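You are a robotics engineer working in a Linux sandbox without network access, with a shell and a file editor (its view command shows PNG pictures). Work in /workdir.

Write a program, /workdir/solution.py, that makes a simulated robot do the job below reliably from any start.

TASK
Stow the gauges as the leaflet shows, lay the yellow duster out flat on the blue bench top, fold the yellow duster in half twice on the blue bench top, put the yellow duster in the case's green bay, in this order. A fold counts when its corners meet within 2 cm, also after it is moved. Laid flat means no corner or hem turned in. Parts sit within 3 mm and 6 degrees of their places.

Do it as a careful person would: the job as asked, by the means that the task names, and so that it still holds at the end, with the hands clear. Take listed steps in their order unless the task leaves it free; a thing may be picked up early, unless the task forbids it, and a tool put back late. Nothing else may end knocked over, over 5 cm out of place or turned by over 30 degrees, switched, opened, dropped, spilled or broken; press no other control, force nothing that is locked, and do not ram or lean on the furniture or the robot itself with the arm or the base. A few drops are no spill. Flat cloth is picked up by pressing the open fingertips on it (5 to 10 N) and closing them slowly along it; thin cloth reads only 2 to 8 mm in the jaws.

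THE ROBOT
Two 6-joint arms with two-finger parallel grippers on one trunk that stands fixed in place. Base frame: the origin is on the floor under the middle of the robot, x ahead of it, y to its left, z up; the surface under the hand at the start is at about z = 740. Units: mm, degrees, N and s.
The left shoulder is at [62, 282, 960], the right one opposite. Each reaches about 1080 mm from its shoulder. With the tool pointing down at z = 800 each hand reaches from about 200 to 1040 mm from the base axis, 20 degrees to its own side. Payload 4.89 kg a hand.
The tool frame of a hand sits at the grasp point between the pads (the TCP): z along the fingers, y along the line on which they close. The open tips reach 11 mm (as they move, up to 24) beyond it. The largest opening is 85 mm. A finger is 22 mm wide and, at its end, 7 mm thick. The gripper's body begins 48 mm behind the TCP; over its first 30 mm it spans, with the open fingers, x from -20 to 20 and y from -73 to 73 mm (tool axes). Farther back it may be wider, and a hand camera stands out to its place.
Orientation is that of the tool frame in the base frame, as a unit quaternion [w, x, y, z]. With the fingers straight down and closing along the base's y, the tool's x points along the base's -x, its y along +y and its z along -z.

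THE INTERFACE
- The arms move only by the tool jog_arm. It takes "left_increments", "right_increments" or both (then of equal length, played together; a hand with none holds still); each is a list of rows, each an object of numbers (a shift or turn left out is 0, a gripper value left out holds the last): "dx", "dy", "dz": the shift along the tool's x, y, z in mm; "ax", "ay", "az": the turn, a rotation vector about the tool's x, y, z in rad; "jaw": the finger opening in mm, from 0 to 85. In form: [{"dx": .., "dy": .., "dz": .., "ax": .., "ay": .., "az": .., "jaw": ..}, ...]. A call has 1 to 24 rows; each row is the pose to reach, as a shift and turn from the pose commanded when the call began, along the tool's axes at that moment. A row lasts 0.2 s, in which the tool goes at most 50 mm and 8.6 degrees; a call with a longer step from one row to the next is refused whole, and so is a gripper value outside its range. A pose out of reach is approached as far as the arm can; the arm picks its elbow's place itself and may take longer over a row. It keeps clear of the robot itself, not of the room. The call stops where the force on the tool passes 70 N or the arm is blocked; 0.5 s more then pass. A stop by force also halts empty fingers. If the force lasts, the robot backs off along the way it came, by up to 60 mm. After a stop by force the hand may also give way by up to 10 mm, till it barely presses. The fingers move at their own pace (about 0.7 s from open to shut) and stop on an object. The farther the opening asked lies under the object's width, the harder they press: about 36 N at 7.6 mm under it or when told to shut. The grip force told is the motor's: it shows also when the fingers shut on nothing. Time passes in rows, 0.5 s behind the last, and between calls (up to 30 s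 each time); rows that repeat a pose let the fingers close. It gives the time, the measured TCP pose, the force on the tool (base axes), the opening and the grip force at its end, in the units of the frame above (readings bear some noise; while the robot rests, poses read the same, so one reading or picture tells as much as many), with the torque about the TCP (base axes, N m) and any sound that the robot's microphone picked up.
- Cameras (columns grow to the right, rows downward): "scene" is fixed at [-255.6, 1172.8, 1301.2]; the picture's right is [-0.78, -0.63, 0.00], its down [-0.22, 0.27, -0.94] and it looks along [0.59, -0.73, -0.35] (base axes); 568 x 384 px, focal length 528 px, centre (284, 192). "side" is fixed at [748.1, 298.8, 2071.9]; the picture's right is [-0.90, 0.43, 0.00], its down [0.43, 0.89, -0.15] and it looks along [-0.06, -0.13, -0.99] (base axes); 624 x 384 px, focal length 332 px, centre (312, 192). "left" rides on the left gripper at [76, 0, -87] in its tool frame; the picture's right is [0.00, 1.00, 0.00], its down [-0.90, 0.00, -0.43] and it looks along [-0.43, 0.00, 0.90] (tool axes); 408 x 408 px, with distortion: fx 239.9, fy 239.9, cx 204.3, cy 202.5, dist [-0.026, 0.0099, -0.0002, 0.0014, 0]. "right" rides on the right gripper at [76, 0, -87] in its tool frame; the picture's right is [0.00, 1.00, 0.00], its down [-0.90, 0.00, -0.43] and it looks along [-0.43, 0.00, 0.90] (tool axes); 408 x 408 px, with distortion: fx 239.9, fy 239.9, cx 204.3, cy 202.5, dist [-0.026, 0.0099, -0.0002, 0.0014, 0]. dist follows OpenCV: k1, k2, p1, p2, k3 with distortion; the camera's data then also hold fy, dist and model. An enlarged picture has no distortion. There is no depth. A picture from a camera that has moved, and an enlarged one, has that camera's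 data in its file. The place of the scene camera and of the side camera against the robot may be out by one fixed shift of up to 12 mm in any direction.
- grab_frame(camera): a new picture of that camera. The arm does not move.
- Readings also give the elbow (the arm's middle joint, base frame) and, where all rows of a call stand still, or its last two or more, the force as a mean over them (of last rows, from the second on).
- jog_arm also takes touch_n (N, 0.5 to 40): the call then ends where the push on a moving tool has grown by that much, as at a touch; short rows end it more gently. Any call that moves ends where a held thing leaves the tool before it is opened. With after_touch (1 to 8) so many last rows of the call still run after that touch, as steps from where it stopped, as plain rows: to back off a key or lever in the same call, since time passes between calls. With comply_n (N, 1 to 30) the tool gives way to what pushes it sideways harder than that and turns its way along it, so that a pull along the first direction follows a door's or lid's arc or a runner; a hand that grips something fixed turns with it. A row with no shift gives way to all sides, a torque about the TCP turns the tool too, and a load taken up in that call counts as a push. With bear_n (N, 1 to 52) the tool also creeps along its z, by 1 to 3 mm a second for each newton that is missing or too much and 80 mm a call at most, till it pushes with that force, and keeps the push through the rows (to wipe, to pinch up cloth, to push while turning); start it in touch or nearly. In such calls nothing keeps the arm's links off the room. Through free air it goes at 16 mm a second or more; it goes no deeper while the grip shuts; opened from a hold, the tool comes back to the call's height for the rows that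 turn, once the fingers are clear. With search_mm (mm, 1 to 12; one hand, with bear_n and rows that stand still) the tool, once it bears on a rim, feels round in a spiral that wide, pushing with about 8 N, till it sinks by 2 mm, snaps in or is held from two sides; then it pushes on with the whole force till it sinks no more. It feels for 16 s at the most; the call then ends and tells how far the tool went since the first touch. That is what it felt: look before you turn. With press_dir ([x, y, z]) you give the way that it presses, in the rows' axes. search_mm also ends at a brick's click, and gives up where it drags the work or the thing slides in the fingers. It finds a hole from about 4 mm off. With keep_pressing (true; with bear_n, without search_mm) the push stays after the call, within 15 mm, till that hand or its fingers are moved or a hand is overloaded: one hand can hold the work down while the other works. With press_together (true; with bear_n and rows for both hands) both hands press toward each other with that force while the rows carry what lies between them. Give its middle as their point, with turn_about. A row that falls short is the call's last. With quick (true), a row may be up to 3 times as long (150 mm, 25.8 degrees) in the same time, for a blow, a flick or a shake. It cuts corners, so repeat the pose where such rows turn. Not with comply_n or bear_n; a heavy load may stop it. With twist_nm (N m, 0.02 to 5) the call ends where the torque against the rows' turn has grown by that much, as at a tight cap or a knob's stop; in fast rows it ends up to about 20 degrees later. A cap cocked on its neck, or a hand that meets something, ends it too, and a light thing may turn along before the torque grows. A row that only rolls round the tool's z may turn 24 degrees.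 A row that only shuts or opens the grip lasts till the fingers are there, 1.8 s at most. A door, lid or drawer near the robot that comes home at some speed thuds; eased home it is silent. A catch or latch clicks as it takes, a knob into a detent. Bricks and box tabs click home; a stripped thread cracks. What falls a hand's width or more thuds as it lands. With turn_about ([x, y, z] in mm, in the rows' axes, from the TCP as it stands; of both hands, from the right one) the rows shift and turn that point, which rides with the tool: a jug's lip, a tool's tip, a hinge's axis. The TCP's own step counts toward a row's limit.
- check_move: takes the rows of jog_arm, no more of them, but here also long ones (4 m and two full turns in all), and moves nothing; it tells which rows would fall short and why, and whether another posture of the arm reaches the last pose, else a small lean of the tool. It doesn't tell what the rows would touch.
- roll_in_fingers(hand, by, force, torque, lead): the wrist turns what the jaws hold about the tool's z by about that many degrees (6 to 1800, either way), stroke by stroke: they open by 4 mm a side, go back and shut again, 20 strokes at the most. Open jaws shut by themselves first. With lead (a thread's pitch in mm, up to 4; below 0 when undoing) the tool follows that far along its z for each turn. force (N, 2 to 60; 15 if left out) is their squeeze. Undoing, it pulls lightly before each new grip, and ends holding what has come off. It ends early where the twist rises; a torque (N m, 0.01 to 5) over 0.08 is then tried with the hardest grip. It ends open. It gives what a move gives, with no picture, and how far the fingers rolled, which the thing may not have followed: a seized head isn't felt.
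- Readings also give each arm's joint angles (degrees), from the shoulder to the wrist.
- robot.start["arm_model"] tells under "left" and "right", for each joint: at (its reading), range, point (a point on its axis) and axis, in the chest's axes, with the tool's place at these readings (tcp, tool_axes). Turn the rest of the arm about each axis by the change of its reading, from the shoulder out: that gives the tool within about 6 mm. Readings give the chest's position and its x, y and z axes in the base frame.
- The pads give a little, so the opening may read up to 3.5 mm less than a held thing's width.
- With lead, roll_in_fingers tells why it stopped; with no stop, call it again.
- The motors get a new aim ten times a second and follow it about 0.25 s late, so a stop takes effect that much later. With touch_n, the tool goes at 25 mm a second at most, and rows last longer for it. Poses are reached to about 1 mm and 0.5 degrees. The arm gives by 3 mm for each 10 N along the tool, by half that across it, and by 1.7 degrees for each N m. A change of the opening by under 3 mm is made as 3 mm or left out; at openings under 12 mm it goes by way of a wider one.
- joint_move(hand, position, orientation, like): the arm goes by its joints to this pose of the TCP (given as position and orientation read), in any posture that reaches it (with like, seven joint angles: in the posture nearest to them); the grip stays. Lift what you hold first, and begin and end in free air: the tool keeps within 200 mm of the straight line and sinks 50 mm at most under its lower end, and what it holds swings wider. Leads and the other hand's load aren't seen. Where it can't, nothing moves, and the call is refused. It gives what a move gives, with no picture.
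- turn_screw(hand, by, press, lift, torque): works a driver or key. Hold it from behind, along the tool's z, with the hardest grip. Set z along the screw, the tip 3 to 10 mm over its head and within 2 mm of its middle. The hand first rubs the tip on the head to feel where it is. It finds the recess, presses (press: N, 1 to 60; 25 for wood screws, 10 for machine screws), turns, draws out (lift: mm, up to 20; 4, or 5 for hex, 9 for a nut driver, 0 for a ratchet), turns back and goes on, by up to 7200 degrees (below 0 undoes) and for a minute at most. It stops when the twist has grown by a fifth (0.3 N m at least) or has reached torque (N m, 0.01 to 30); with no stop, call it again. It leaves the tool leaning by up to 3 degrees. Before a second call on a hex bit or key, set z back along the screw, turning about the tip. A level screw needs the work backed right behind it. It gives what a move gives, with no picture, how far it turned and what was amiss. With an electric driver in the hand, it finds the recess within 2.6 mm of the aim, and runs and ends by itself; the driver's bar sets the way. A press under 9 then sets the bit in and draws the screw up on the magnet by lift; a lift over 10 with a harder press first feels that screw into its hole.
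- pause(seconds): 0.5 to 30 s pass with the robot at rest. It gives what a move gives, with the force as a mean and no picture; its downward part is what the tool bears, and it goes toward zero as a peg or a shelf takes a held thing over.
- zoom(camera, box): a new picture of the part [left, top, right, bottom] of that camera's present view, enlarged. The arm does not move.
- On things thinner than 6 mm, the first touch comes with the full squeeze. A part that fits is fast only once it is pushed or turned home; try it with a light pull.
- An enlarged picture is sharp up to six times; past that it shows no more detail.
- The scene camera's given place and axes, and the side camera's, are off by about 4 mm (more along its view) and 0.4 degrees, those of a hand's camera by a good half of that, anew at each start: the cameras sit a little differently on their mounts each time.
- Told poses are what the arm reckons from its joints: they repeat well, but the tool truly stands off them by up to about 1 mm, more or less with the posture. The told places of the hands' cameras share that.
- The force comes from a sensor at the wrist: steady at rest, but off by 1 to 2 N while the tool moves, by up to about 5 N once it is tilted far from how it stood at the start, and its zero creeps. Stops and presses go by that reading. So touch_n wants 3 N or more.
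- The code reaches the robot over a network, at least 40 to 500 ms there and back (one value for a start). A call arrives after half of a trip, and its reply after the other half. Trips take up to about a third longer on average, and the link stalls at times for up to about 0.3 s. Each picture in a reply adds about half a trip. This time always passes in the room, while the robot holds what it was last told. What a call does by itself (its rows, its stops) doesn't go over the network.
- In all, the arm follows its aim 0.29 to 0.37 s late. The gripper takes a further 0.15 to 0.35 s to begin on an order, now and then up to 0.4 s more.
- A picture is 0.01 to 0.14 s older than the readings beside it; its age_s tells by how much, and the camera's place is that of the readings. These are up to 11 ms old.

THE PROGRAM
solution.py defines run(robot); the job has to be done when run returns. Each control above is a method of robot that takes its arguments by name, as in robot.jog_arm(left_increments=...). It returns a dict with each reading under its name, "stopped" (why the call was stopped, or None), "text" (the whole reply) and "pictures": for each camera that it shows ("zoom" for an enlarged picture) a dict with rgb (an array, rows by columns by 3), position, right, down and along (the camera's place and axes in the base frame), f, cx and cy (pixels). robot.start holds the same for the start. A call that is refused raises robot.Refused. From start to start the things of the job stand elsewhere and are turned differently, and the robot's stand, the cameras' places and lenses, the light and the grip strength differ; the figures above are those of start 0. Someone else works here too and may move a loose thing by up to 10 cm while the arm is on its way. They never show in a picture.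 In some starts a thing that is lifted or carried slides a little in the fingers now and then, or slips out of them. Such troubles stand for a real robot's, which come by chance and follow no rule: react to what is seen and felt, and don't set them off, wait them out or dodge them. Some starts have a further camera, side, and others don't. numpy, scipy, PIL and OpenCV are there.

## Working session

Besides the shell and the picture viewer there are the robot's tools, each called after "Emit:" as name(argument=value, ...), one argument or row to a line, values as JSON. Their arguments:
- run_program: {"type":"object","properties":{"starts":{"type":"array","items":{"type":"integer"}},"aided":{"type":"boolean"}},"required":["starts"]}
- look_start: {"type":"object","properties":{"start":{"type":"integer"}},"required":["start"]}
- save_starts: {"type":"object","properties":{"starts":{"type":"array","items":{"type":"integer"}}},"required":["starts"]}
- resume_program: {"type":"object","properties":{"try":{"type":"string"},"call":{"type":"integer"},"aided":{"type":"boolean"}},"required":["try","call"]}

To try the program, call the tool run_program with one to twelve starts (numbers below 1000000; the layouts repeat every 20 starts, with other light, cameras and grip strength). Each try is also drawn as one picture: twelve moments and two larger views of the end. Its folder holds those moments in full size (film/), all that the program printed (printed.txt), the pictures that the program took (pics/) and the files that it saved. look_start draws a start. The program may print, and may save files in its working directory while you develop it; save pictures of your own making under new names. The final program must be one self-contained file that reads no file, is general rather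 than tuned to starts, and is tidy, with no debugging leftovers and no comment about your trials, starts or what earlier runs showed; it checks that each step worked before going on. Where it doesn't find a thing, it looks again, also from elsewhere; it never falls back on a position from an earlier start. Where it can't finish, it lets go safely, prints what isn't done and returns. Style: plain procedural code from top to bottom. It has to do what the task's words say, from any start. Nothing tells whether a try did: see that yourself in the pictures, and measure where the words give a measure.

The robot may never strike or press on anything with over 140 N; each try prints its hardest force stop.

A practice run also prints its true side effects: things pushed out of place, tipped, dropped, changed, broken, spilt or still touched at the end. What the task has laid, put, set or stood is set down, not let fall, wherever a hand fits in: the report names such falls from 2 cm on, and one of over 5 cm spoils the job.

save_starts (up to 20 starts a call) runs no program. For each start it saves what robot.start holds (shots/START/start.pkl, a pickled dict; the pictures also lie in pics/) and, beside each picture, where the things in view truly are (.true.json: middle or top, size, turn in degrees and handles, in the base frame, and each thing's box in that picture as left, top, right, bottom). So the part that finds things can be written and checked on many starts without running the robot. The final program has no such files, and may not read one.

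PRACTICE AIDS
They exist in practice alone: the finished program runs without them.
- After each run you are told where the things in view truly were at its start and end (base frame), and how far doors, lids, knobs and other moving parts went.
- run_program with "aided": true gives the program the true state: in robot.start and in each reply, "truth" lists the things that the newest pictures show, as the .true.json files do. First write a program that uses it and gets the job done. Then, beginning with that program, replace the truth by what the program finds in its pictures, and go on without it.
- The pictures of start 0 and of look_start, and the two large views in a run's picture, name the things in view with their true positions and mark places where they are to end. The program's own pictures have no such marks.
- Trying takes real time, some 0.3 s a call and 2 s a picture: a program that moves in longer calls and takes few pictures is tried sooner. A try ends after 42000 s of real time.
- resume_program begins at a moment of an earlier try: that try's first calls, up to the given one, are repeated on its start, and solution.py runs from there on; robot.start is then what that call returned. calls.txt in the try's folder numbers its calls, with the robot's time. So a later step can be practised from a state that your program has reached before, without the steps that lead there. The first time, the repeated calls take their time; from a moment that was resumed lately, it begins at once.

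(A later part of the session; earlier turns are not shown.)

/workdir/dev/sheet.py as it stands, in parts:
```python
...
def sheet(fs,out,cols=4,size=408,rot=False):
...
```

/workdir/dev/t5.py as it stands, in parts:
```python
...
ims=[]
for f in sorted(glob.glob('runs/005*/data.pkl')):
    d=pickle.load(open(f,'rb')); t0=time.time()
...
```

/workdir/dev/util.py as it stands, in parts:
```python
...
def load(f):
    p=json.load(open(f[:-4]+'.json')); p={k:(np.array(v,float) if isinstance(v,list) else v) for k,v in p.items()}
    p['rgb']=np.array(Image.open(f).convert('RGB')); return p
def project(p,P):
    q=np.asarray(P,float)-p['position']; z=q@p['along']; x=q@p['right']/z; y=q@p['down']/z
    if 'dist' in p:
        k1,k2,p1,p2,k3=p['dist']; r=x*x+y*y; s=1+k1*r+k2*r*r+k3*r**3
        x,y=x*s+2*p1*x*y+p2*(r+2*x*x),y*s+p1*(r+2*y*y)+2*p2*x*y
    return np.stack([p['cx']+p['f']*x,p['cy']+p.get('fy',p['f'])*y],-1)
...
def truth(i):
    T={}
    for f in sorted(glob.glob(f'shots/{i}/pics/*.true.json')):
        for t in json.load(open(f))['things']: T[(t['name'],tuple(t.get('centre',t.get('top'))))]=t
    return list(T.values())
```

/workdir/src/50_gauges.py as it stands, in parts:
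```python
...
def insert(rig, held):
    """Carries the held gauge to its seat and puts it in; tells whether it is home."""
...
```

```bash
cd /workdir && cat src/50_gauges.py dev/dbg.py dev/r_g.py dev/build.sh dev/util.py dev/sheet.py
```

```text
# ---------------------------------------------------------------- stowing the gauges

CARRY = BENCH + 68.0


def unhidden(rig, picture, outline, below_tcp):
    """The part of an outline that shows in the picture in front of the hand and what it holds."""
    frame, origin = axes(rig, "right"), position(rig, "right")
    eye, points = frame.T @ (picture["position"] - origin), (outline[:, :3] - origin) @ frame
    crossing = eye + (points - eye) * (below_tcp - eye[2]) / (points[:, 2:] - eye[2])
    pixels = project(picture, outline[:, :3])
    return outline[(crossing[:, 0] > 26) & (pixels.min(1) > 6) & (pixels.max(1) < picture["rgb"].shape[0] - 7)]


def fit_case(rig, picture, span, below_tcp=0.0):
    """The case's pose in the picture, looked for within span of where it was, or None."""
    model = case_outline(rig.filled)
    shown = unhidden(rig, picture, np.hstack([placed(model, rig.case), model]), below_tcp)[:, 6:]
    if len(shown) < 60:
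        return None
    field = edge_field(picture, 1.3)
    _, pose = search(picture, field, lambda pose: placed(shown, pose), rig.case, span, 1.0,
                     rig.case[2] + np.arange(-0.4, 0.41, 0.1) * span)
    pose, share = refine([picture], lambda pose: [(picture, placed(shown, pose))], pose)
    show("case", picture, placed(shown, pose))
    note("case", pose, share, len(shown))
    return pose if share > 0.55 else None


def calibrate(rig):
    """Finds how the right camera truly sits on its hand, from three views of the empty deck."""
    park(rig, "left")
    rig.camera_fix["right"] = np.zeros(6)
    pictures, points = [], []
    model = case_outline(rig.filled)
    for yaw, offset, height in ((-70.0, (95.0, 30.0), 190.0), (0.0, (125.0, 0.0), 150.0), (70.0, (95.0, -30.0), 190.0)):
        move(rig, "right", at_height(on_case(rig, offset), BENCH + height), downward(yaw), 85.0)
        picture = take_closeup(rig, "right", at_height(on_case(rig, (95.0, 0.0)), BENCH + DECK), 125.0)
        pose = fit_case(rig, picture, 12.0)
        if pose is None:
            return False
        shown = unhidden(rig, picture, np.hstack([placed(model, pose), model]), 0.0)
        pictures.append(picture)
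        points.append((shown[:, 6:], project(picture, shown[:, :3])))

    def views_of(values):
        return [(corrected(picture, values[3:]), placed(shown, values[:3]))
                for picture, (shown, _) in zip(pictures, points)]

    def misses(values):
        return np.concatenate([(project(picture, outline[:, :3]) - pixels).ravel() for (picture, outline), (_, pixels)
                               in zip(views_of(values), points)] + [values[3:] * [2, 2, 2, 20, 20, 20]])

    values = least_squares(misses, np.r_[pose, np.zeros(6)]).x
    values, share = refine(pictures, views_of, values, (2.5, 1.5), np.array([0, 0, 0, 0.2, 0.2, 0.2, 6, 6, 6]))
    note("calibration", values, share)
    if share < 0.6:
        return False
    rig.case, rig.camera_fix["right"] = values[:3], values[3:]
    return True


def find_everything(rig):
    for shift in (0.0, 45.0, -45.0):
        if survey(rig, shift) and (rig.camera_fix["right"].any() or calibrate(rig)):
            return
    raise Stuck("the case was not found")


def room_round(rig, points, apart_from):
    """The least horizontal gap between the points and whatever stands as high as they are."""
    xy, height = points[:, :2], points[:, 2] - BENCH
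    local = np.abs((xy - rig.case[:2]) @ spin(UP, rig.case[2])[:2, :2]) - CASE_HALF
    gaps = [np.where(height < 34, np.hypot(*np.maximum(local, 0).T) + np.minimum(local.max(1), 0), 99.0)]
    gaps.append(read_grid(rig.grid, rig.leaflet_gap, xy) + 0.3 * height - 4.0)
    for spot in rig.loose:
        if spot is not apart_from:
            radius, top = (GAUGES[spot.name].radius, GAUGES[spot.name].height) if spot.name else \
                (17.0 if spot.red else 24.0, 46.0)
            gaps.append(np.where(height < top + 4, np.hypot(*(xy - spot.xy).T) - radius, 99.0))
    return float(np.min(gaps))


def hand_hull(jaw):
    """Points on the outside of the hand at this opening, in the tool's frame."""
    sections = ((0, 11, 0), (0, 11, 7), (25, 11, 11), (36, 14, 22), (50, 18, 36), (75, 20, 45))
    points = [(x * wide, side * (jaw / 2 + out), tip_reach(jaw) - back)
              for back, wide, out in sections for x in (-1, 0, 1) for side in (-1, 1)]
    return np.array(points + [(x, y, -95.0) for x in (-45, 100) for y in (-45, 45)] + [(-45, 0, -200.0)], float)


def plan_grip(rig, spot, xy, yaw):
    """The roomiest way to take a standing gauge at this pose; the right hand, upright, where it can."""
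    kind = GAUGES[spot.name]
    if kind.shape == "vee":
        ways = [(wrap(yaw + turn, 180.0), width) for turn, width in ((0.0, 28.0), (90.0, 36.0))]
    else:
        ways = [(turn, kind.grip) for turn in np.arange(-90.0, 91.0, 15.0)]
    best = None
    for hand in HANDS:
        for pitch in (0.0, -12.0, -24.0):
            for turn_by, width in ways:
                turn = downward(turn_by, pitch)
                tips = BENCH + kind.tips + 11.0 * np.sin(np.radians(-pitch))
                place = at_height(xy, tips) - turn[:, 2] * tip_reach(width)
                if stretch(hand, place + 60.0 * UP, turn) > 0.965:
                    continue
                room = room_round(rig, place + hand_hull(width + 10.0) @ turn.T, spot)
                direct = hand == "right" and pitch == 0.0
                merit = 3 * min(room, 4.0) + min(room, 12.0) + 9 * direct + pitch / 8 - abs(turn_by) / 45 - 3 * (width > kind.grip)
                if best is None or merit > best.merit:
                    best = SimpleNamespace(hand=hand, place=place, turn=turn, width=width, direct=direct, merit=merit,
                                           room=room, pitch=pitch, yaw=turn_by)
    return best


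def hover_over(rig, xy):
    """Brings the camera of the hand that suits best over this point; gives that hand."""
    hand = "right" if stretch("right", at_height(xy, BENCH + 90), downward()) < 0.965 \
        else min(HANDS, key=lambda hand: length(xy - ARM_BASE[hand]))
    place = at_height(xy, BENCH + 140.0)
    while stretch(hand, place, downward()) > 0.965:
        place[:2] -= 10.0 * unit(place[:2] - ARM_BASE[hand])
    park(rig, other(hand))
    travel(rig, hand, place, downward(), 85.0)
    return hand


def travel(rig, hand, place, turn, jaw=None):
    """Goes to the pose by way of the higher of its height and the present one."""
    here = position(rig, hand)
    route = [(place, turn, jaw)]
    if here[2] < place[2] - 10:
        route.insert(0, (at_height(here, place[2]), axes(rig, hand), None))
    elif here[2] > place[2] + 10 and length((place - here)[:2]) > 30:
        route.insert(0, (at_height(place, min(here[2], place[2] + 60)), turn, jaw))
    if follow(rig, {hand: route}):
        raise Stuck("the arm met something on its way")


def forget(rig, spot):
    rig.loose = [known for known in rig.loose if known is not spot]


def inspect(rig, spot):
    """Looks closely at a loose thing and at what stands round it; tells whether it is a standing gauge."""
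    hand = hover_over(rig, spot.xy)
    for radius in (75.0, 150.0):
        picture = take_closeup(rig, hand, at_height(spot.xy, BENCH + 20), radius)
        seen = spot_gauges(rig, picture, make_grid(spot.xy - radius, spot.xy + radius, 1.0))
        rest = [known for known in rig.loose if known is not spot]
        fresh = [new for new in seen if all(length(new.xy - known.xy) > 20 for known in rest)]
        fresh.sort(key=lambda new: length(new.xy - spot.xy))
        rig.loose += fresh[1:]
        if not fresh:
            continue
        moved = length(fresh[0].xy - spot.xy) > 25
        spot.xy, spot.red = fresh[0].xy, fresh[0].red
        if moved or radius > 75.0:
            hand = hover_over(rig, spot.xy)
            picture = take_closeup(rig, hand, at_height(spot.xy, BENCH + 20), 75.0)
        found = identify(picture, spot)
        if found:
            spot.name, spot.xy, spot.yaw = found[0], found[1][:2], found[1][2]
        return bool(found)
    forget(rig, spot)
    return False


def see_held(rig, held):
    """Measures how the gauge sits in the fingers; gives how far it has shifted there, or None if it is not seen."""
    kind, hand = GAUGES[held.name], held.hand
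    origin, frame = position(rig, hand), axes(rig, hand)
    middle = np.array([0.0, 0.0, kind.height - 8.0])
    picture = take_closeup(rig, hand, origin + frame @ (held.foot + held.turn @ middle), 42.0)
    model = gauge_outline(held.name, bearing(held.turn.T @ (CAMERA_AT - held.foot)))
    model = np.hstack([model[:, :3] @ held.turn.T + held.foot, model[:, 3:] @ held.turn.T])
    model = model[(np.abs(model[:, 1]) < held.width / 2 - 1.2) | (model[:, 0] > 16)]
    pivot = np.array([0.0, 0.0, 12.0])

    def shifted(values):
        tilt = spin([0, 1, 0], values[3])
        return np.hstack([((model[:, :3] - pivot) @ tilt.T + pivot + values[:3]) @ frame.T + origin,
                          model[:, 3:] @ tilt.T @ frame.T])

    field = edge_field(picture, 2.0)
    shifts = np.stack(np.meshgrid(np.arange(-8.0, 8.1, 0.4), np.arange(-3.0, 3.1, 0.5), 0.0), -1).reshape(-1, 3)
    start = np.r_[shifts[match(picture, field, shifted(np.zeros(4)), shifts @ frame.T).argmax()], 0.0]
    free, free_share = refine([picture], lambda values: [(picture, shifted(values))], start, (6.0, 4.0, 2.5))
    values, share = refine([picture], lambda values: [(picture, shifted(values))], start, (6.0, 4.0, 2.5),
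                           np.array([0.02, 0.02, 50.0, 50.0]))
    show("held", picture, shifted(values), shifted(free))
    note("held", held.name, "w", opening(rig, hand), values, share, match(picture, field, shifted(values)), "free", free, free_share)
    tilt = spin([0, 1, 0], values[3])
    held.foot, held.turn = tilt @ (held.foot - pivot) + pivot + values[:3], tilt @ held.turn
    return length(values[:3])


def take_gauge(rig, spot):
    """Grips the standing gauge and lifts it; gives what is held, or None."""
    grip = plan_grip(rig, spot, spot.xy, spot.yaw)
    if grip is None or grip.room < -2.0:
        raise Stuck("the " + spot.name + " cannot be reached")
    note("grip", spot.name, grip.hand, grip.yaw, grip.pitch, grip.width, grip.room)
    hand = grip.hand
    park(rig, other(hand))
    above = at_height(grip.place, BENCH + 54.0 + tip_reach(grip.width))
    travel(rig, hand, above, grip.turn, grip.width + 10.0)
    if not move(rig, hand, grip.place, grip.turn, step=5.0, touch_n=4.0):
        set_jaws(rig, [hand], grip.width - 9.0)
        if abs(opening(rig, hand) - grip.width + 1.0) < 3.0:
            origin, frame = position(rig, hand), axes(rig, hand)
            along = spin(UP, spot.yaw)[:, 0] @ frame
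            yaw = grip.yaw + (0.0 if abs(along[0]) > abs(along[1]) else 90.0)
            held = SimpleNamespace(name=spot.name, hand=hand, width=grip.width, direct=grip.direct, pitch=grip.pitch,
                                   foot=frame.T @ (at_height(spot.xy, BENCH) - origin) * [1, 0, 1],
                                   turn=frame.T @ spin(UP, yaw))
            if see_held(rig, held) is not None:
                forget(rig, spot)
                move(rig, hand, origin + (CARRY - BENCH) * UP, grip.turn, step=25.0)
                return held
    note("grip failed", opening(rig, hand), rig.reading["stopped"])
    set_jaws(rig, [hand], grip.width + 10.0)
    move(rig, hand, above, grip.turn)
    return None


def pose_for(held, foot, yaw):
    """The tool's pose that stands the held gauge upright with its foot at this point."""
    turn = spin(UP, yaw) @ held.turn.T
    return foot - turn @ held.foot, turn


def upright_yaw(held, wanted, period):
    """The gauge's yaw, a whole number of periods from wanted, that keeps the hand's own nearest to zero."""
    natural = bearing((downward(0.0, held.pitch) @ held.turn)[:, 0])
    return natural + wrap(wanted - natural, period)


def let_go(rig, held):
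    set_jaws(rig, [held.hand], held.width + 7.0)
    move(rig, held.hand, at_height(position(rig, held.hand), BENCH + 100.0), step=25.0)


def free_place(rig, near, hands):
    """A bare place on the bench, near the given one, that the hands reach with ease."""
    grid = rig.grid
    taken = ~rig.bench | rig.leaflet | rig.duster_area | polygon_mask(grid, case_corners(rig))
    gap = distance_to(grid, taken)
    for spot in rig.loose:
        gap = np.minimum(gap, np.linalg.norm(grid.xy - spot.xy, axis=2) - 24.0)
    beyond = np.max([np.linalg.norm(grid.xy - ARM_BASE[hand], axis=2) for hand in hands], axis=0) - 840.0
    merit = np.minimum(gap, 60.0) - np.maximum(beyond, 0.0) - 0.03 * np.linalg.norm(grid.xy - near, axis=2)
    return grid.xy.reshape(-1, 2)[merit.argmax()]


def set_down(rig, held):
    """Stands the held gauge on a free place that the right hand reaches."""
    hand = held.hand
    xy = free_place(rig, position(rig, hand)[:2], {hand, "right"})
    yaw = upright_yaw(held, 0.0, 1e-3)
    place, turn = pose_for(held, at_height(xy, BENCH), yaw)
    follow(rig, {hand: [(place + (CARRY - BENCH) * UP, turn, None), (place + 14.0 * UP, turn, None)]}, 35.0)
    move(rig, hand, place - 10.0 * UP, turn, step=2.5, touch_n=4.0)
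    let_go(rig, held)
    rig.loose.append(SimpleNamespace(xy=xy, red=GAUGES[held.name].shape == "plug", name=held.name, yaw=yaw, misses=0))


def insert(rig, held):
    """Carries the held gauge to its seat and puts it in; tells whether it is home."""
    kind = GAUGES[held.name]
    seat = next(seat for seat in kind.seats if seat not in rig.filled)
    period = 180.0 if kind.shape == "vee" else 90.0 if False else 1e-3
    yaw = upright_yaw(held, rig.case[2] + 90.0, period)
    lookout = (max(seat[0], 125.0), seat[1]) if held.width != 28.0 else seat
    place, turn = pose_for(held, at_height(on_case(rig, lookout), CARRY), yaw)
    move(rig, "right", place, turn, step=35.0)
    see_held(rig, held)
    picture = take_closeup(rig, "right", position(rig, "right") * [1, 1, 0] + (BENCH + DECK) * UP + 60.0 * turn[:, 0], 95.0)
    pose = fit_case(rig, picture, 4.0, held.foot[2])
    if pose is None:
        return False
    rig.case = pose
    yaw = upright_yaw(held, rig.case[2] + 90.0, period)
    home, turn = pose_for(held, at_height(on_case(rig, seat), BENCH + kind.foot), yaw)
    entry = home + (16.0 if kind.shape == "ring" else 15.0) * UP
    follow(rig, {"right": [(at_height(home, position(rig, "right")[2]), turn, None), (entry, turn, None)]}, 20.0)
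    settle(rig, "right", entry, turn)
    note("entry", position(rig, "right") - entry)
    move(rig, "right", home - 3.0 * UP, turn, step=2.0, touch_n=5.0)
    note("touch", position(rig, "right") - home, rig.reading["right_ft_force"], rig.reading["stopped"])
    if position(rig, "right")[2] > home[2] + 2.5:
        jog(rig, {"right": [(position(rig, "right"), axes(rig, "right"), None)] * 2}, bear_n=12.0, search_mm=2.5)
        note("search", position(rig, "right") - home, rig.reading["right_ft_force"], rig.reading["stopped"])
    if position(rig, "right")[2] > home[2] + 2.5:
        move(rig, "right", at_height(position(rig, "right"), home[2] + CARRY - BENCH - kind.foot), step=20.0)
        return False
    let_go(rig, held)
    rig.filled.append(seat)
    return True


def stow_gauges(rig):
    find_everything(rig)
    for shapes in LEAFLET_STEPS:
        for _ in range(20):
            wanted = [name for name, kind in GAUGES.items()
                      if kind.shape in shapes and any(seat not in rig.filled for seat in kind.seats)]
            if not wanted:
                break
            likely = [spot for spot in rig.loose if spot.misses < 2
                      and (spot.name in wanted if spot.name else spot.red == ("plug" in shapes))]
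            if not likely:
                find_everything(rig)
                continue
            spot = min(likely, key=lambda spot: (spot.misses, spot.name is None, -spot.xy[1]))
            if not inspect(rig, spot):
                spot.misses += 1
            elif spot.name in wanted:
                held = take_gauge(rig, spot)
                if held and not (held.direct and insert(rig, held)):
                    set_down(rig, held)
        else:
            raise Stuck("not stowed: " + ", ".join(wanted))


np.set_printoptions(precision=2,suppress=True,linewidth=200)
_rig=[None]
def _f(a):
    if isinstance(a,(float,np.floating)): return round(float(a),2)
    if isinstance(a,tuple): return ' '.join(str(_f(b)) for b in a)
    if isinstance(a,str) and a.startswith('stopped in'): return a[:75]
    return a
_n=[0]
class _Count:
    def __init__(s,r): s.r=r
    def __getattr__(s,k):
        v=getattr(s.r,k)
        if k in('start','Refused'): return v
        def f(**kw):
            _n[0]+=1
            return v(**kw)
        return f
_log=open("log.txt","w",buffering=1)
def note(*a):
    print('[%d %.0fs]'%(_n[0],_rig[0].reading['time_s']),*[_f(x) for x in a],file=_log)
def make_rig(robot):
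    rig=SimpleNamespace(robot=_Count(robot),reading=robot.start,camera_fix={h:np.zeros(6) for h in HANDS},filled=[],loose=[],grid=make_grid((200.,-800.),(1300.,800.),2.5))
    _rig[0]=rig
    return rig
def show(tag,p,*outs):
    im=cv2.resize(p['rgb'],None,fx=1.5,fy=1.5,interpolation=cv2.INTER_CUBIC)
    for o,c in zip(outs,((0,255,0),(255,255,0),(255,0,255))):
        for u,v in project(p,np.asarray(o)[:,:3]): cv2.circle(im,(int((u+.5)*1.5),int((v+.5)*1.5)),1,c,-1)
    cv2.imwrite('d%03d_%s.jpg'%(_n[0],tag),im[...,::-1])
def run(robot):
    rig=make_rig(robot)
    try: stow_gauges(rig)
    except Stuck as e: print('STUCK',e)
    park(rig,'right'); park(rig,'left')
#!/bin/bash
cd /workdir; cat src/*.py "$@" > solution.py; python3 -c "import ast;ast.parse(open('solution.py').read())" && wc -l solution.py
import json,numpy as np,cv2,pickle,glob
from PIL import Image
def load(f):
    p=json.load(open(f[:-4]+'.json')); p={k:(np.array(v,float) if isinstance(v,list) else v) for k,v in p.items()}
    p['rgb']=np.array(Image.open(f).convert('RGB')); return p
def project(p,P):
    q=np.asarray(P,float)-p['position']; z=q@p['along']; x=q@p['right']/z; y=q@p['down']/z
    if 'dist' in p:
        k1,k2,p1,p2,k3=p['dist']; r=x*x+y*y; s=1+k1*r+k2*r*r+k3*r**3
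        x,y=x*s+2*p1*x*y+p2*(r+2*x*x),y*s+p1*(r+2*y*y)+2*p2*x*y
    return np.stack([p['cx']+p['f']*x,p['cy']+p.get('fy',p['f'])*y],-1)
def ortho(p,c,half,res,z,yaw=0):
    hx,hy=(half,half) if np.isscalar(half) else half
    a,b=np.meshgrid(np.arange(hx,-hx,-res),np.arange(hy,-hy,-res),indexing='ij')
    cs,sn=np.cos(np.radians(yaw)),np.sin(np.radians(yaw))
    P=np.stack([c[0]+cs*a-sn*b,c[1]+sn*a+cs*b,a*0+z],-1)
    uv=project(p,P).astype(np.float32)
    return cv2.remap(p['rgb'],uv[...,0],uv[...,1],cv2.INTER_CUBIC)
def truth(i):
    T={}
    for f in sorted(glob.glob(f'shots/{i}/pics/*.true.json')):
        for t in json.load(open(f))['things']: T[(t['name'],tuple(t.get('centre',t.get('top'))))]=t
    return list(T.values())
import sys,glob,numpy as np,cv2
from PIL import Image
def sheet(fs,out,cols=4,size=408,rot=False):
    ims=[]
    for f in fs:
        im=Image.open(f).convert('RGB') if isinstance(f,str) else Image.fromarray(f)
        w,h=im.size; s=size/max(w,h); im=np.array(im.resize((int(w*s),int(h*s)),Image.LANCZOS))
        if rot: im=im[::-1,::-1]
        im=np.ascontiguousarray(im)
        if isinstance(f,str): cv2.putText(im,f.split('/')[-1][:-4],(3,14),0,.45,(255,255,0),1)
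        ims.append(im)
    H=max(i.shape[0] for i in ims); W=max(i.shape[1] for i in ims)
    ims=[np.pad(i,((0,H-i.shape[0]),(0,W-i.shape[1]),(0,0))) for i in ims]
    while len(ims)%cols: ims.append(ims[0]*0)
    Image.fromarray(np.vstack([np.hstack(ims[k:k+cols]) for k in range(0,len(ims),cols)])).save(out)
if __name__=='__main__':
    sheet(sys.argv[4:],sys.argv[1],int(sys.argv[2]),int(sys.argv[3]))
```

```bash
cd /workdir && cat > dev/t7.py <<'E'
import sys; sys.path.insert(0,'dev')
from util import *
for i in range(20):
    for t in truth(i):
        if 'duster' in t['name']:
            print(i, {k:v for k,v in t.items() if k not in('name','box')})
            break
E
python3 dev/t7.py; ls runs; ls runs/008_start41 | head -30; cat dev/collect.py
```

```text
0 {'centre': [698.0, 438.0, 754.0], 'corners': [[801.0, 394.0, 763.0], [771.0, 524.0, 755.0], [611.0, 515.0, 741.0], [651.0, 297.0, 741.0]], 'top_z': 785.0, 'own_corners': [[749.0, 485.0, 742.0], [801.0, 394.0, 763.0], [651.0, 297.0, 741.0], [611.0, 515.0, 741.0]], 'lies_open': 0.42}
1 {'centre': [581.0, 346.0, 760.0], 'corners': [[654.0, 400.0, 753.0], [582.0, 436.0, 756.0], [491.0, 270.0, 755.0], [590.0, 206.0, 741.0]], 'top_z': 813.0, 'own_corners': [[599.0, 399.0, 742.0], [627.0, 311.0, 749.0], [590.0, 206.0, 741.0], [548.0, 397.0, 741.0]], 'lies_open': 0.32}
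2 {'centre': [455.0, 289.0, 756.0], 'corners': [[470.0, 154.0, 741.0], [532.0, 360.0, 741.0], [343.0, 365.0, 741.0], [372.0, 197.0, 745.0]], 'top_z': 790.0, 'own_corners': [[487.0, 356.0, 741.0], [539.0, 242.0, 749.0], [470.0, 154.0, 741.0], [343.0, 365.0, 741.0]], 'lies_open': 0.42}
3 {'centre': [685.0, 361.0, 757.0], 'corners': [[751.0, 433.0, 756.0], [675.0, 460.0, 745.0], [631.0, 254.0, 766.0], [741.0, 236.0, 741.0]], 'top_z': 811.0, 'own_corners': [[695.0, 430.0, 741.0], [768.0, 355.0, 751.0], [741.0, 236.0, 741.0], [610.0, 389.0, 741.0]], 'lies_open': 0.34}
4 {'centre': [634.0, 384.0, 757.0], 'corners': [[719.0, 457.0, 752.0], [641.0, 482.0, 742.0], [531.0, 324.0, 744.0], [644.0, 252.0, 741.0]], 'top_z': 789.0, 'own_corners': [[671.0, 438.0, 743.0], [717.0, 382.0, 761.0], [628.0, 259.0, 741.0], [541.0, 448.0, 741.0]], 'lies_open': 0.38}
5 {'centre': [695.0, 292.0, 754.0], 'corners': [[696.0, 136.0, 741.0], [760.0, 384.0, 760.0], [574.0, 354.0, 741.0], [622.0, 183.0, 741.0]], 'top_z': 787.0, 'own_corners': [[732.0, 368.0, 741.0], [775.0, 257.0, 757.0], [696.0, 136.0, 741.0], [574.0, 354.0, 741.0]], 'lies_open': 0.44}
6 {'centre': [630.0, 411.0, 754.0], 'corners': [[720.0, 446.0, 741.0], [510.0, 503.0, 741.0], [525.0, 334.0, 742.0], [710.0, 356.0, 746.0]], 'top_z': 787.0, 'own_corners': [[686.0, 475.0, 741.0], [710.0, 356.0, 746.0], [607.0, 268.0, 741.0], [510.0, 503.0, 741.0]], 'lies_open': 0.45}
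7 {'centre': [537.0, 424.0, 759.0], 'corners': [[627.0, 425.0, 753.0], [572.0, 511.0, 755.0], [438.0, 436.0, 741.0], [536.0, 301.0, 747.0]], 'top_z': 807.0, 'own_corners': [[580.0, 470.0, 741.0], [623.0, 381.0, 753.0], [520.0, 304.0, 741.0], [494.0, 476.0, 741.0]], 'lies_open': 0.33}
8 {'centre': [710.0, 341.0, 754.0], 'corners': [[785.0, 282.0, 756.0], [777.0, 434.0, 757.0], [581.0, 411.0, 743.0], [664.0, 205.0, 741.0]], 'top_z': 787.0, 'own_corners': [[765.0, 385.0, 741.0], [785.0, 282.0, 756.0], [664.0, 205.0, 741.0], [581.0, 411.0, 743.0]], 'lies_open': 0.43}
9 {'centre': [632.0, 335.0, 754.0], 'corners': [[725.0, 398.0, 750.0], [658.0, 438.0, 744.0], [516.0, 300.0, 741.0], [645.0, 191.0, 741.0]], 'top_z': 788.0, 'own_corners': [[673.0, 406.0, 741.0], [693.0, 323.0, 748.0], [645.0, 191.0, 741.0], [491.0, 368.0, 741.0]], 'lies_open': 0.43}
10 {'centre': [560.0, 357.0, 754.0], 'corners': [[663.0, 382.0, 742.0], [610.0, 464.0, 754.0], [395.0, 365.0, 741.0], [509.0, 240.0, 741.0]], 'top_z': 788.0, 'own_corners': [[590.0, 425.0, 741.0], [656.0, 367.0, 748.0], [596.0, 218.0, 741.0], [395.0, 365.0, 741.0]], 'lies_open': 0.5}
11 {'centre': [597.0, 402.0, 759.0], 'corners': [[677.0, 450.0, 752.0], [610.0, 493.0, 752.0], [501.0, 345.0, 742.0], [584.0, 254.0, 741.0]], 'top_z': 820.0, 'own_corners': [[624.0, 466.0, 741.0], [651.0, 375.0, 747.0], [584.0, 254.0, 741.0], [573.0, 459.0, 741.0]], 'lies_open': 0.34}
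12 {'centre': [558.0, 403.0, 758.0], 'corners': [[654.0, 433.0, 741.0], [611.0, 486.0, 751.0], [443.0, 371.0, 771.0], [516.0, 274.0, 741.0]], 'top_z': 808.0, 'own_corners': [[607.0, 447.0, 742.0], [584.0, 333.0, 775.0], [516.0, 274.0, 741.0], [526.0, 469.0, 741.0]], 'lies_open': 0.35}
13 {'centre': [683.0, 400.0, 753.0], 'corners': [[782.0, 382.0, 767.0], [728.0, 504.0, 757.0], [551.0, 388.0, 741.0], [697.0, 269.0, 741.0]], 'top_z': 783.0, 'own_corners': [[732.0, 451.0, 741.0], [782.0, 382.0, 767.0], [697.0, 269.0, 741.0], [567.0, 397.0, 741.0]], 'lies_open': 0.4}
14 {'centre': [671.0, 281.0, 753.0], 'corners': [[710.0, 141.0, 741.0], [735.0, 375.0, 760.0], [533.0, 314.0, 741.0], [610.0, 174.0, 742.0]], 'top_z': 787.0, 'own_corners': [[698.0, 356.0, 741.0], [733.0, 264.0, 757.0], [710.0, 141.0, 741.0], [533.0, 314.0, 741.0]], 'lies_open': 0.44}
15 {'centre': [606.0, 302.0, 754.0], 'corners': [[718.0, 311.0, 756.0], [616.0, 397.0, 751.0], [495.0, 257.0, 752.0], [600.0, 146.0, 741.0]], 'top_z': 784.0, 'own_corners': [[636.0, 369.0, 741.0], [718.0, 311.0, 756.0], [600.0, 146.0, 741.0], [541.0, 358.0, 741.0]], 'lies_open': 0.42}
16 {'centre': [735.0, 399.0, 754.0], 'corners': [[827.0, 461.0, 741.0], [628.0, 495.0, 741.0], [633.0, 316.0, 741.0], [819.0, 335.0, 773.0]], 'top_z': 789.0, 'own_corners': [[778.0, 445.0, 741.0], [819.0, 335.0, 773.0], [696.0, 254.0, 741.0], [628.0, 495.0, 741.0]], 'lies_open': 0.47}
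17 {'centre': [566.0, 436.0, 755.0], 'corners': [[625.0, 367.0, 748.0], [627.0, 536.0, 752.0], [433.0, 508.0, 741.0], [475.0, 355.0, 741.0]], 'top_z': 787.0, 'own_corners': [[622.0, 476.0, 741.0], [610.0, 362.0, 741.0], [550.0, 306.0, 741.0], [433.0, 508.0, 741.0]], 'lies_open': 0.44}
18 {'centre': [566.0, 315.0, 760.0], 'corners': [[661.0, 373.0, 744.0], [601.0, 399.0, 751.0], [456.0, 288.0, 743.0], [563.0, 182.0, 741.0]], 'top_z': 808.0, 'own_corners': [[616.0, 362.0, 741.0], [616.0, 251.0, 746.0], [563.0, 182.0, 741.0], [511.0, 384.0, 743.0]], 'lies_open': 0.35}
19 {'centre': [647.0, 409.0, 754.0], 'corners': [[760.0, 397.0, 772.0], [676.0, 498.0, 771.0], [531.0, 373.0, 771.0], [623.0, 262.0, 741.0]], 'top_z': 783.0, 'own_corners': [[676.0, 456.0, 741.0], [760.0, 397.0, 772.0], [623.0, 262.0, 741.0], [580.0, 473.0, 741.0]], 'lies_open': 0.38}
002_start1
003_start4
004_start4
005_start20
005_start21
005_start22
005_start27
005_start29
005_start36
006_start36
006_start4
007_start4
008_start40
008_start41
008_start42
008_start43
008_start47
008_start49
008_start51
008_start56
calls.txt
d016_case.jpg
d018_case.jpg
d020_case.jpg
d027_held.jpg
d039_held.jpg
d042_held.jpg
d043_case.jpg
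d057_held.jpg
d069_held.jpg
d072_held.jpg
d073_case.jpg
d086_held.jpg
d089_held.jpg
d090_case.jpg
d100_held.jpg
d103_held.jpg
d104_case.jpg
d118_held.jpg
d121_held.jpg
d122_case.jpg
d145_held.jpg
d148_held.jpg
d149_case.jpg
d164_held.jpg
d167_held.jpg
d168_case.jpg
d182_held.jpg
d185_held.jpg
d186_case.jpg
import json, time
def run(robot):
    rig=SimpleNamespace(robot=robot,reading=robot.start,camera_fix={h:np.zeros(6) for h in HANDS})
    T={}
    def note(r):
        for t in r.get('truth') or []: T[(t['name'],tuple(t.get('centre',t.get('top'))))]=t
    note(robot.start)
    out={'survey':[],'case':[],'parts':[],'cloth':[]}
    R=downward(0,10)
    for (l,r) in (((470,450),(470,-130)),((740,450),(740,-130)),((740,130),(740,-430)),((470,130),(470,-430))):
        follow(rig,{'left':[(at_height(l,1160)-R@CAMERA_AT,R,85)],'right':[(at_height(r,1160)-R@CAMERA_AT,R,85)]})
        for h in HANDS:
            rep=robot.grab_frame(camera=h); note(rep); out['survey'].append(rep['pictures'][h])
    case=[t for t in T.values() if t['name']=='wooden case'][0]
    cloth=[t for t in T.values() if t['name']=='yellow duster'][0]
    C=np.array(case['centre'])+[100,0,5]
    D=np.array(cloth['centre'])
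    follow(rig,{'left':[(at_height(D,1020),downward(),85)],'right':[(at_height(C,1020),downward(),85)]})
    out['cloth'].append(take_closeup(rig,'left',D,190))
    for yaw in (-75,0,75):
        move(rig,'right',at_height(C,930),downward(yaw))
        out['case'].append(take_closeup(rig,'right',C,125))
    parts=sorted([t for t in T.values() if any(k in t['name'] for k in('ring','plug','vee','cyl'))],key=lambda t:t['centre'][1])
    for t in parts:
        P=np.array(t['centre']); h='right' if length(P[:2]-ARM_BASE['right'])<880 and P[1]<150 else 'left'
        if h=='left' and length(P[:2]-ARM_BASE['left'])>890: continue
        o='left' if h=='right' else 'right'
        follow(rig,{o:[(np.array([520,450 if o=='left' else -450,1020.]),downward(),85)],h:[(at_height(P,880),downward(),85)]})
        out['parts'].append((t,take_closeup(rig,h,P,70)))
    out['truth']=list(T.values())
    import pickle; pickle.dump(out,open('data.pkl','wb'))
```

View /workdir/start0/pics/000_side.png

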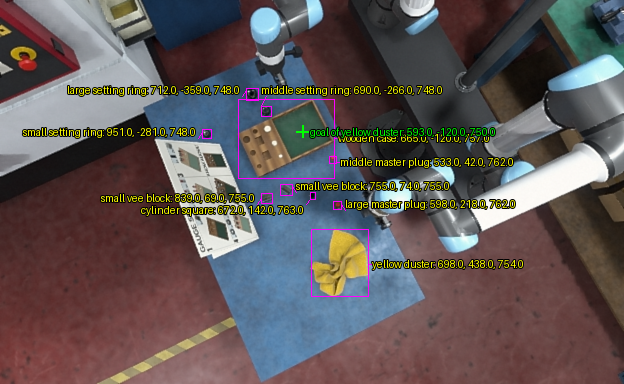

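View /workdir/start0/pics/000_scene.png

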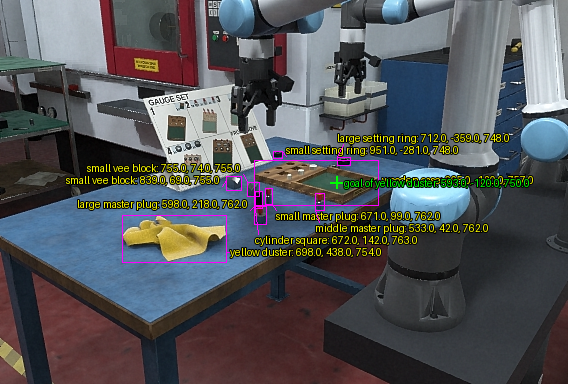

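```bash
cd /workdir && cat > dev/t8.py <<'E'
import sys; sys.path.insert(0,'dev')
from util import *
from sheet import sheet
ims=[]
for d in sorted(glob.glob('runs/005_start*')):
    D=pickle.load(open(d+'/data.pkl','rb'))
    p=D['cloth'][0]; t=[t for t in D['truth'] if 'duster' in t['name']][-1]
    p={k:(np.array(v,float) if isinstance(v,list) else v) for k,v in p.items()}
    if p.get('dist') is None: p.pop('dist',None)
    im=cv2.resize(p['rgb'],None,fx=1.3,fy=1.3,interpolation=cv2.INTER_CUBIC)
    for k,(u,v) in enumerate(project(p,t['own_corners'])):
        cv2.circle(im,(int(u*1.3),int(v*1.3)),4,(255,0,0),1); cv2.putText(im,str(k),(int(u*1.3)+5,int(v*1.3)),0,.5,(255,0,0),1)
    ims.append(im); print(d,p['rgb'].shape,t)
sheet(ims,'v/cl1.png',3,530)
E
python3 dev/t8.py
```

```text
runs/005_start20 (408, 408, 3) {'name': 'yellow duster', 'centre': [698.0, 438.0, 754.0], 'corners': [[801.0, 394.0, 763.0], [771.0, 524.0, 755.0], [611.0, 515.0, 741.0], [651.0, 297.0, 741.0]], 'top_z': 785.0, 'own_corners': [[749.0, 485.0, 742.0], [801.0, 394.0, 763.0], [651.0, 297.0, 741.0], [611.0, 515.0, 741.0]], 'lies_open': 0.42}
runs/005_start21 (408, 408, 3) {'name': 'yellow duster', 'centre': [581.0, 346.0, 760.0], 'corners': [[654.0, 400.0, 753.0], [582.0, 436.0, 756.0], [491.0, 270.0, 755.0], [590.0, 206.0, 741.0]], 'top_z': 813.0, 'own_corners': [[599.0, 399.0, 742.0], [627.0, 310.0, 749.0], [590.0, 206.0, 741.0], [548.0, 396.0, 741.0]], 'lies_open': 0.32}
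runs/005_start22 (408, 408, 3) {'name': 'yellow duster', 'centre': [455.0, 289.0, 756.0], 'corners': [[470.0, 154.0, 741.0], [532.0, 360.0, 741.0], [343.0, 365.0, 741.0], [372.0, 197.0, 745.0]], 'top_z': 790.0, 'own_corners': [[487.0, 356.0, 741.0], [539.0, 242.0, 749.0], [470.0, 154.0, 741.0], [343.0, 365.0, 741.0]], 'lies_open': 0.42}
runs/005_start27 (408, 408, 3) {'name': 'yellow duster', 'centre': [537.0, 424.0, 759.0], 'corners': [[627.0, 425.0, 753.0], [572.0, 511.0, 755.0], [438.0, 436.0, 741.0], [536.0, 301.0, 747.0]], 'top_z': 807.0, 'own_corners': [[580.0, 470.0, 741.0], [623.0, 381.0, 753.0], [520.0, 304.0, 741.0], [494.0, 476.0, 741.0]], 'lies_open': 0.33}
runs/005_start29 (408, 408, 3) {'name': 'yellow duster', 'centre': [632.0, 335.0, 754.0], 'corners': [[725.0, 398.0, 750.0], [658.0, 438.0, 744.0], [516.0, 300.0, 741.0], [645.0, 191.0, 741.0]], 'top_z': 788.0, 'own_corners': [[673.0, 406.0, 741.0], [693.0, 323.0, 748.0], [645.0, 191.0, 741.0], [491.0, 368.0, 741.0]], 'lies_open': 0.43}
runs/005_start36 (408, 408, 3) {'name': 'yellow duster', 'centre': [735.0, 399.0, 754.0], 'corners': [[827.0, 461.0, 741.0], [628.0, 495.0, 741.0], [633.0, 316.0, 741.0], [819.0, 335.0, 773.0]], 'top_z': 789.0, 'own_corners': [[778.0, 445.0, 741.0], [819.0, 335.0, 773.0], [696.0, 254.0, 741.0], [628.0, 495.0, 741.0]], 'lies_open': 0.47}
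```

View /workdir/v/cl1.png

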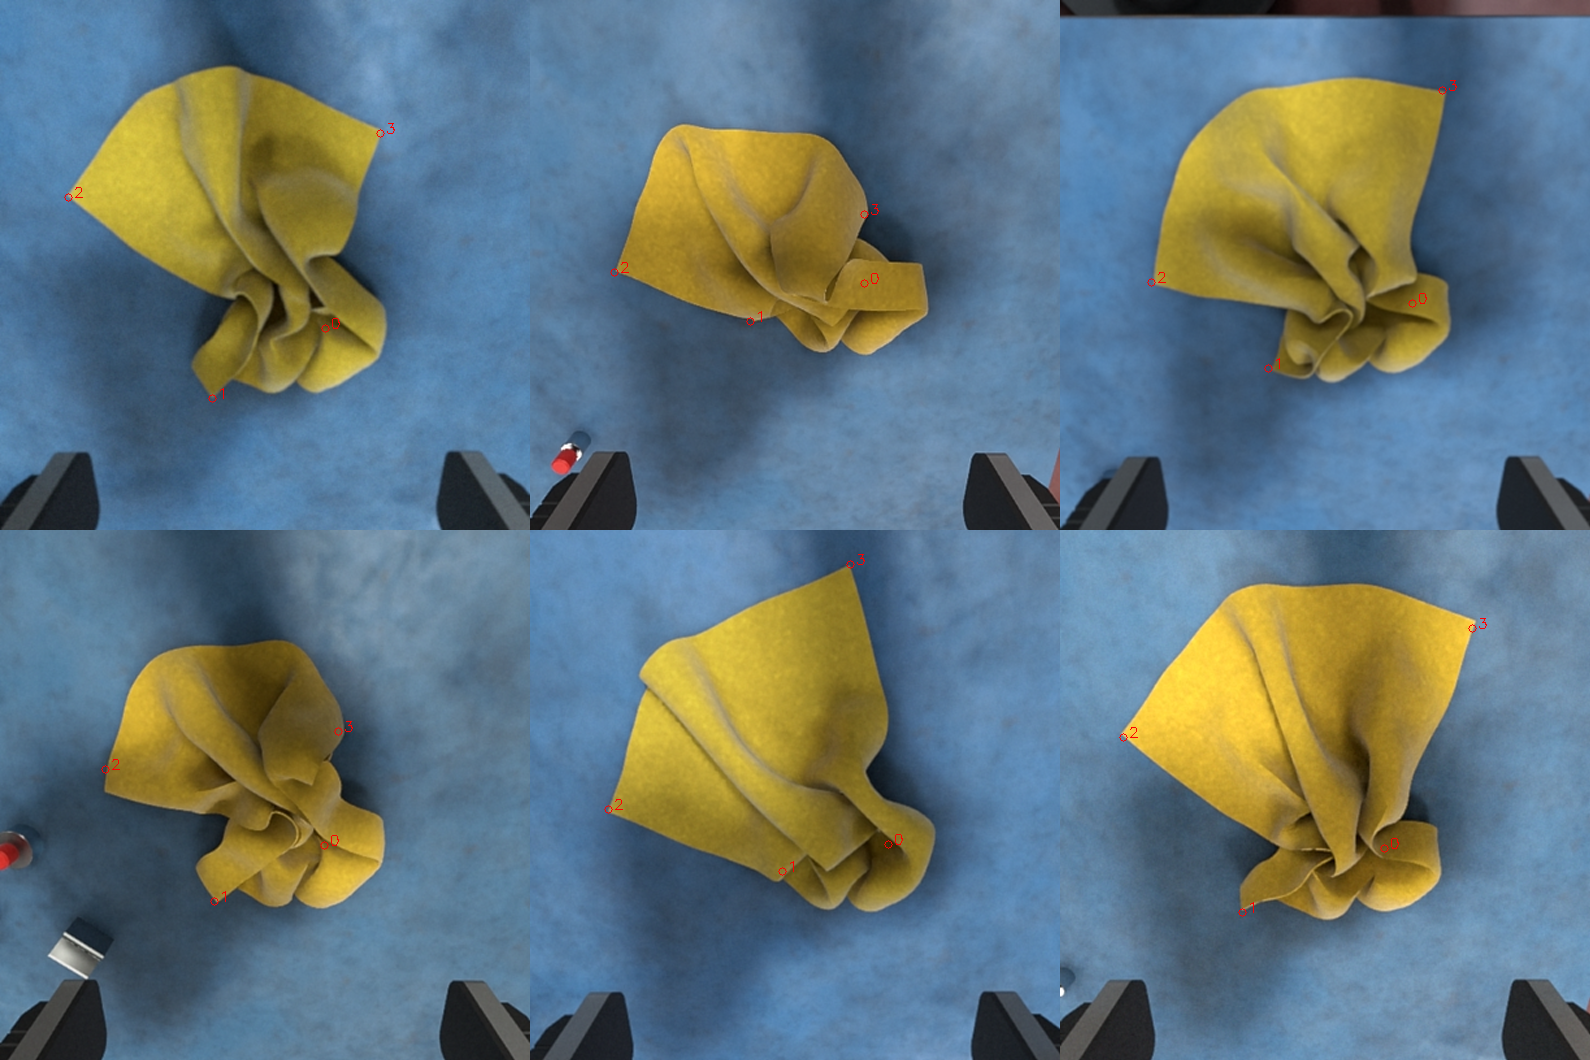

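```bash
cd /workdir && for r in 007_start4 008_start41 008_start42 008_start47 008_start51; do tail -2 runs/$r/calls.txt | cut -c1-200; done; python3 - <<'E'
import sys; sys.path.insert(0,'dev')
from util import *
for i in range(20):
    T=truth(i)
    c=[t for t in T if t['name']=='wooden case'][0]
    o=[ (t['name'],t.get('centre',t.get('top')),t.get('size')) for t in T if 'leaf' in t['name'] or 'bench' in t['name']]
    print(i,c['centre'],o)
E
```

```text
244 362.4 s jog_arm
245 365.9 s jog_arm
208 356.5 s jog_arm
209 359.5 s jog_arm
206 410.3 s jog_arm
207 413.3 s jog_arm
216 425.2 s jog_arm
217 428.5 s jog_arm
188 293.5 s jog_arm
189 297.0 s jog_arm
0 [665.0, -120.0, 757.0] [('blue bench top', [800.0, 90.0, 740.0], [1180.0, 680.0])]
1 [615.0, -220.0, 757.0] [('blue bench top', [750.0, -10.0, 740.0], [1180.0, 680.0])]
2 [515.0, -270.0, 757.0] [('blue bench top', [650.0, -60.0, 740.0], [1180.0, 680.0]), ('leaflet', [881.0, -286.0, 873.0], [420.0, 193.0, 265.0])]
3 [728.0, -226.0, 757.0] [('blue bench top', [850.0, -10.0, 740.0], [1180.0, 680.0])]
4 [625.0, -157.0, 757.0] [('blue bench top', [800.0, 40.0, 740.0], [1180.0, 680.0]), ('leaflet', [1008.0, 19.0, 873.0], [420.0, 193.0, 265.0])]
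5 [665.0, -270.0, 757.0] [('blue bench top', [800.0, -60.0, 740.0], [1180.0, 680.0])]
6 [641.0, -157.0, 757.0] [('blue bench top', [750.0, 40.0, 740.0], [1180.0, 680.0]), ('leaflet', [947.0, -3.0, 873.0], [420.0, 193.0, 265.0])]
7 [565.0, -120.0, 757.0] [('blue bench top', [700.0, 90.0, 740.0], [1180.0, 680.0]), ('leaflet', [913.0, -78.0, 873.0], [420.0, 193.0, 265.0])]
8 [715.0, -220.0, 757.0] [('blue bench top', [850.0, -10.0, 740.0], [1180.0, 680.0])]
9 [565.0, -220.0, 757.0] [('blue bench top', [700.0, -10.0, 740.0], [1180.0, 680.0])]
10 [565.0, -220.0, 757.0] [('blue bench top', [700.0, -10.0, 740.0], [1180.0, 680.0]), ('leaflet', [935.0, -149.0, 873.0], [420.0, 193.0, 265.0])]
11 [565.0, -170.0, 757.0] [('blue bench top', [700.0, 40.0, 740.0], [1180.0, 680.0]), ('leaflet', [927.0, -43.0, 873.0], [420.0, 193.0, 265.0])]
12 [565.0, -220.0, 757.0] [('blue bench top', [700.0, -10.0, 740.0], [1180.0, 680.0])]
13 [665.0, -170.0, 757.0] [('blue bench top', [800.0, 40.0, 740.0], [1180.0, 680.0])]
14 [665.0, -270.0, 757.0] [('blue bench top', [800.0, -60.0, 740.0], [1180.0, 680.0])]
15 [665.0, -220.0, 757.0] [('blue bench top', [800.0, -10.0, 740.0], [1180.0, 680.0])]
16 [715.0, -170.0, 757.0] [('blue bench top', [850.0, 40.0, 740.0], [1180.0, 680.0])]
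17 [565.0, -170.0, 757.0] [('blue bench top', [700.0, 40.0, 740.0], [1180.0, 680.0])]
18 [515.0, -270.0, 757.0] [('blue bench top', [650.0, -60.0, 740.0], [1180.0, 680.0]), ('leaflet', [869.0, -180.0, 873.0], [420.0, 193.0, 265.0])]
19 [615.0, -170.0, 757.0] [('blue bench top', [750.0, 40.0, 740.0], [1180.0, 680.0])]
```

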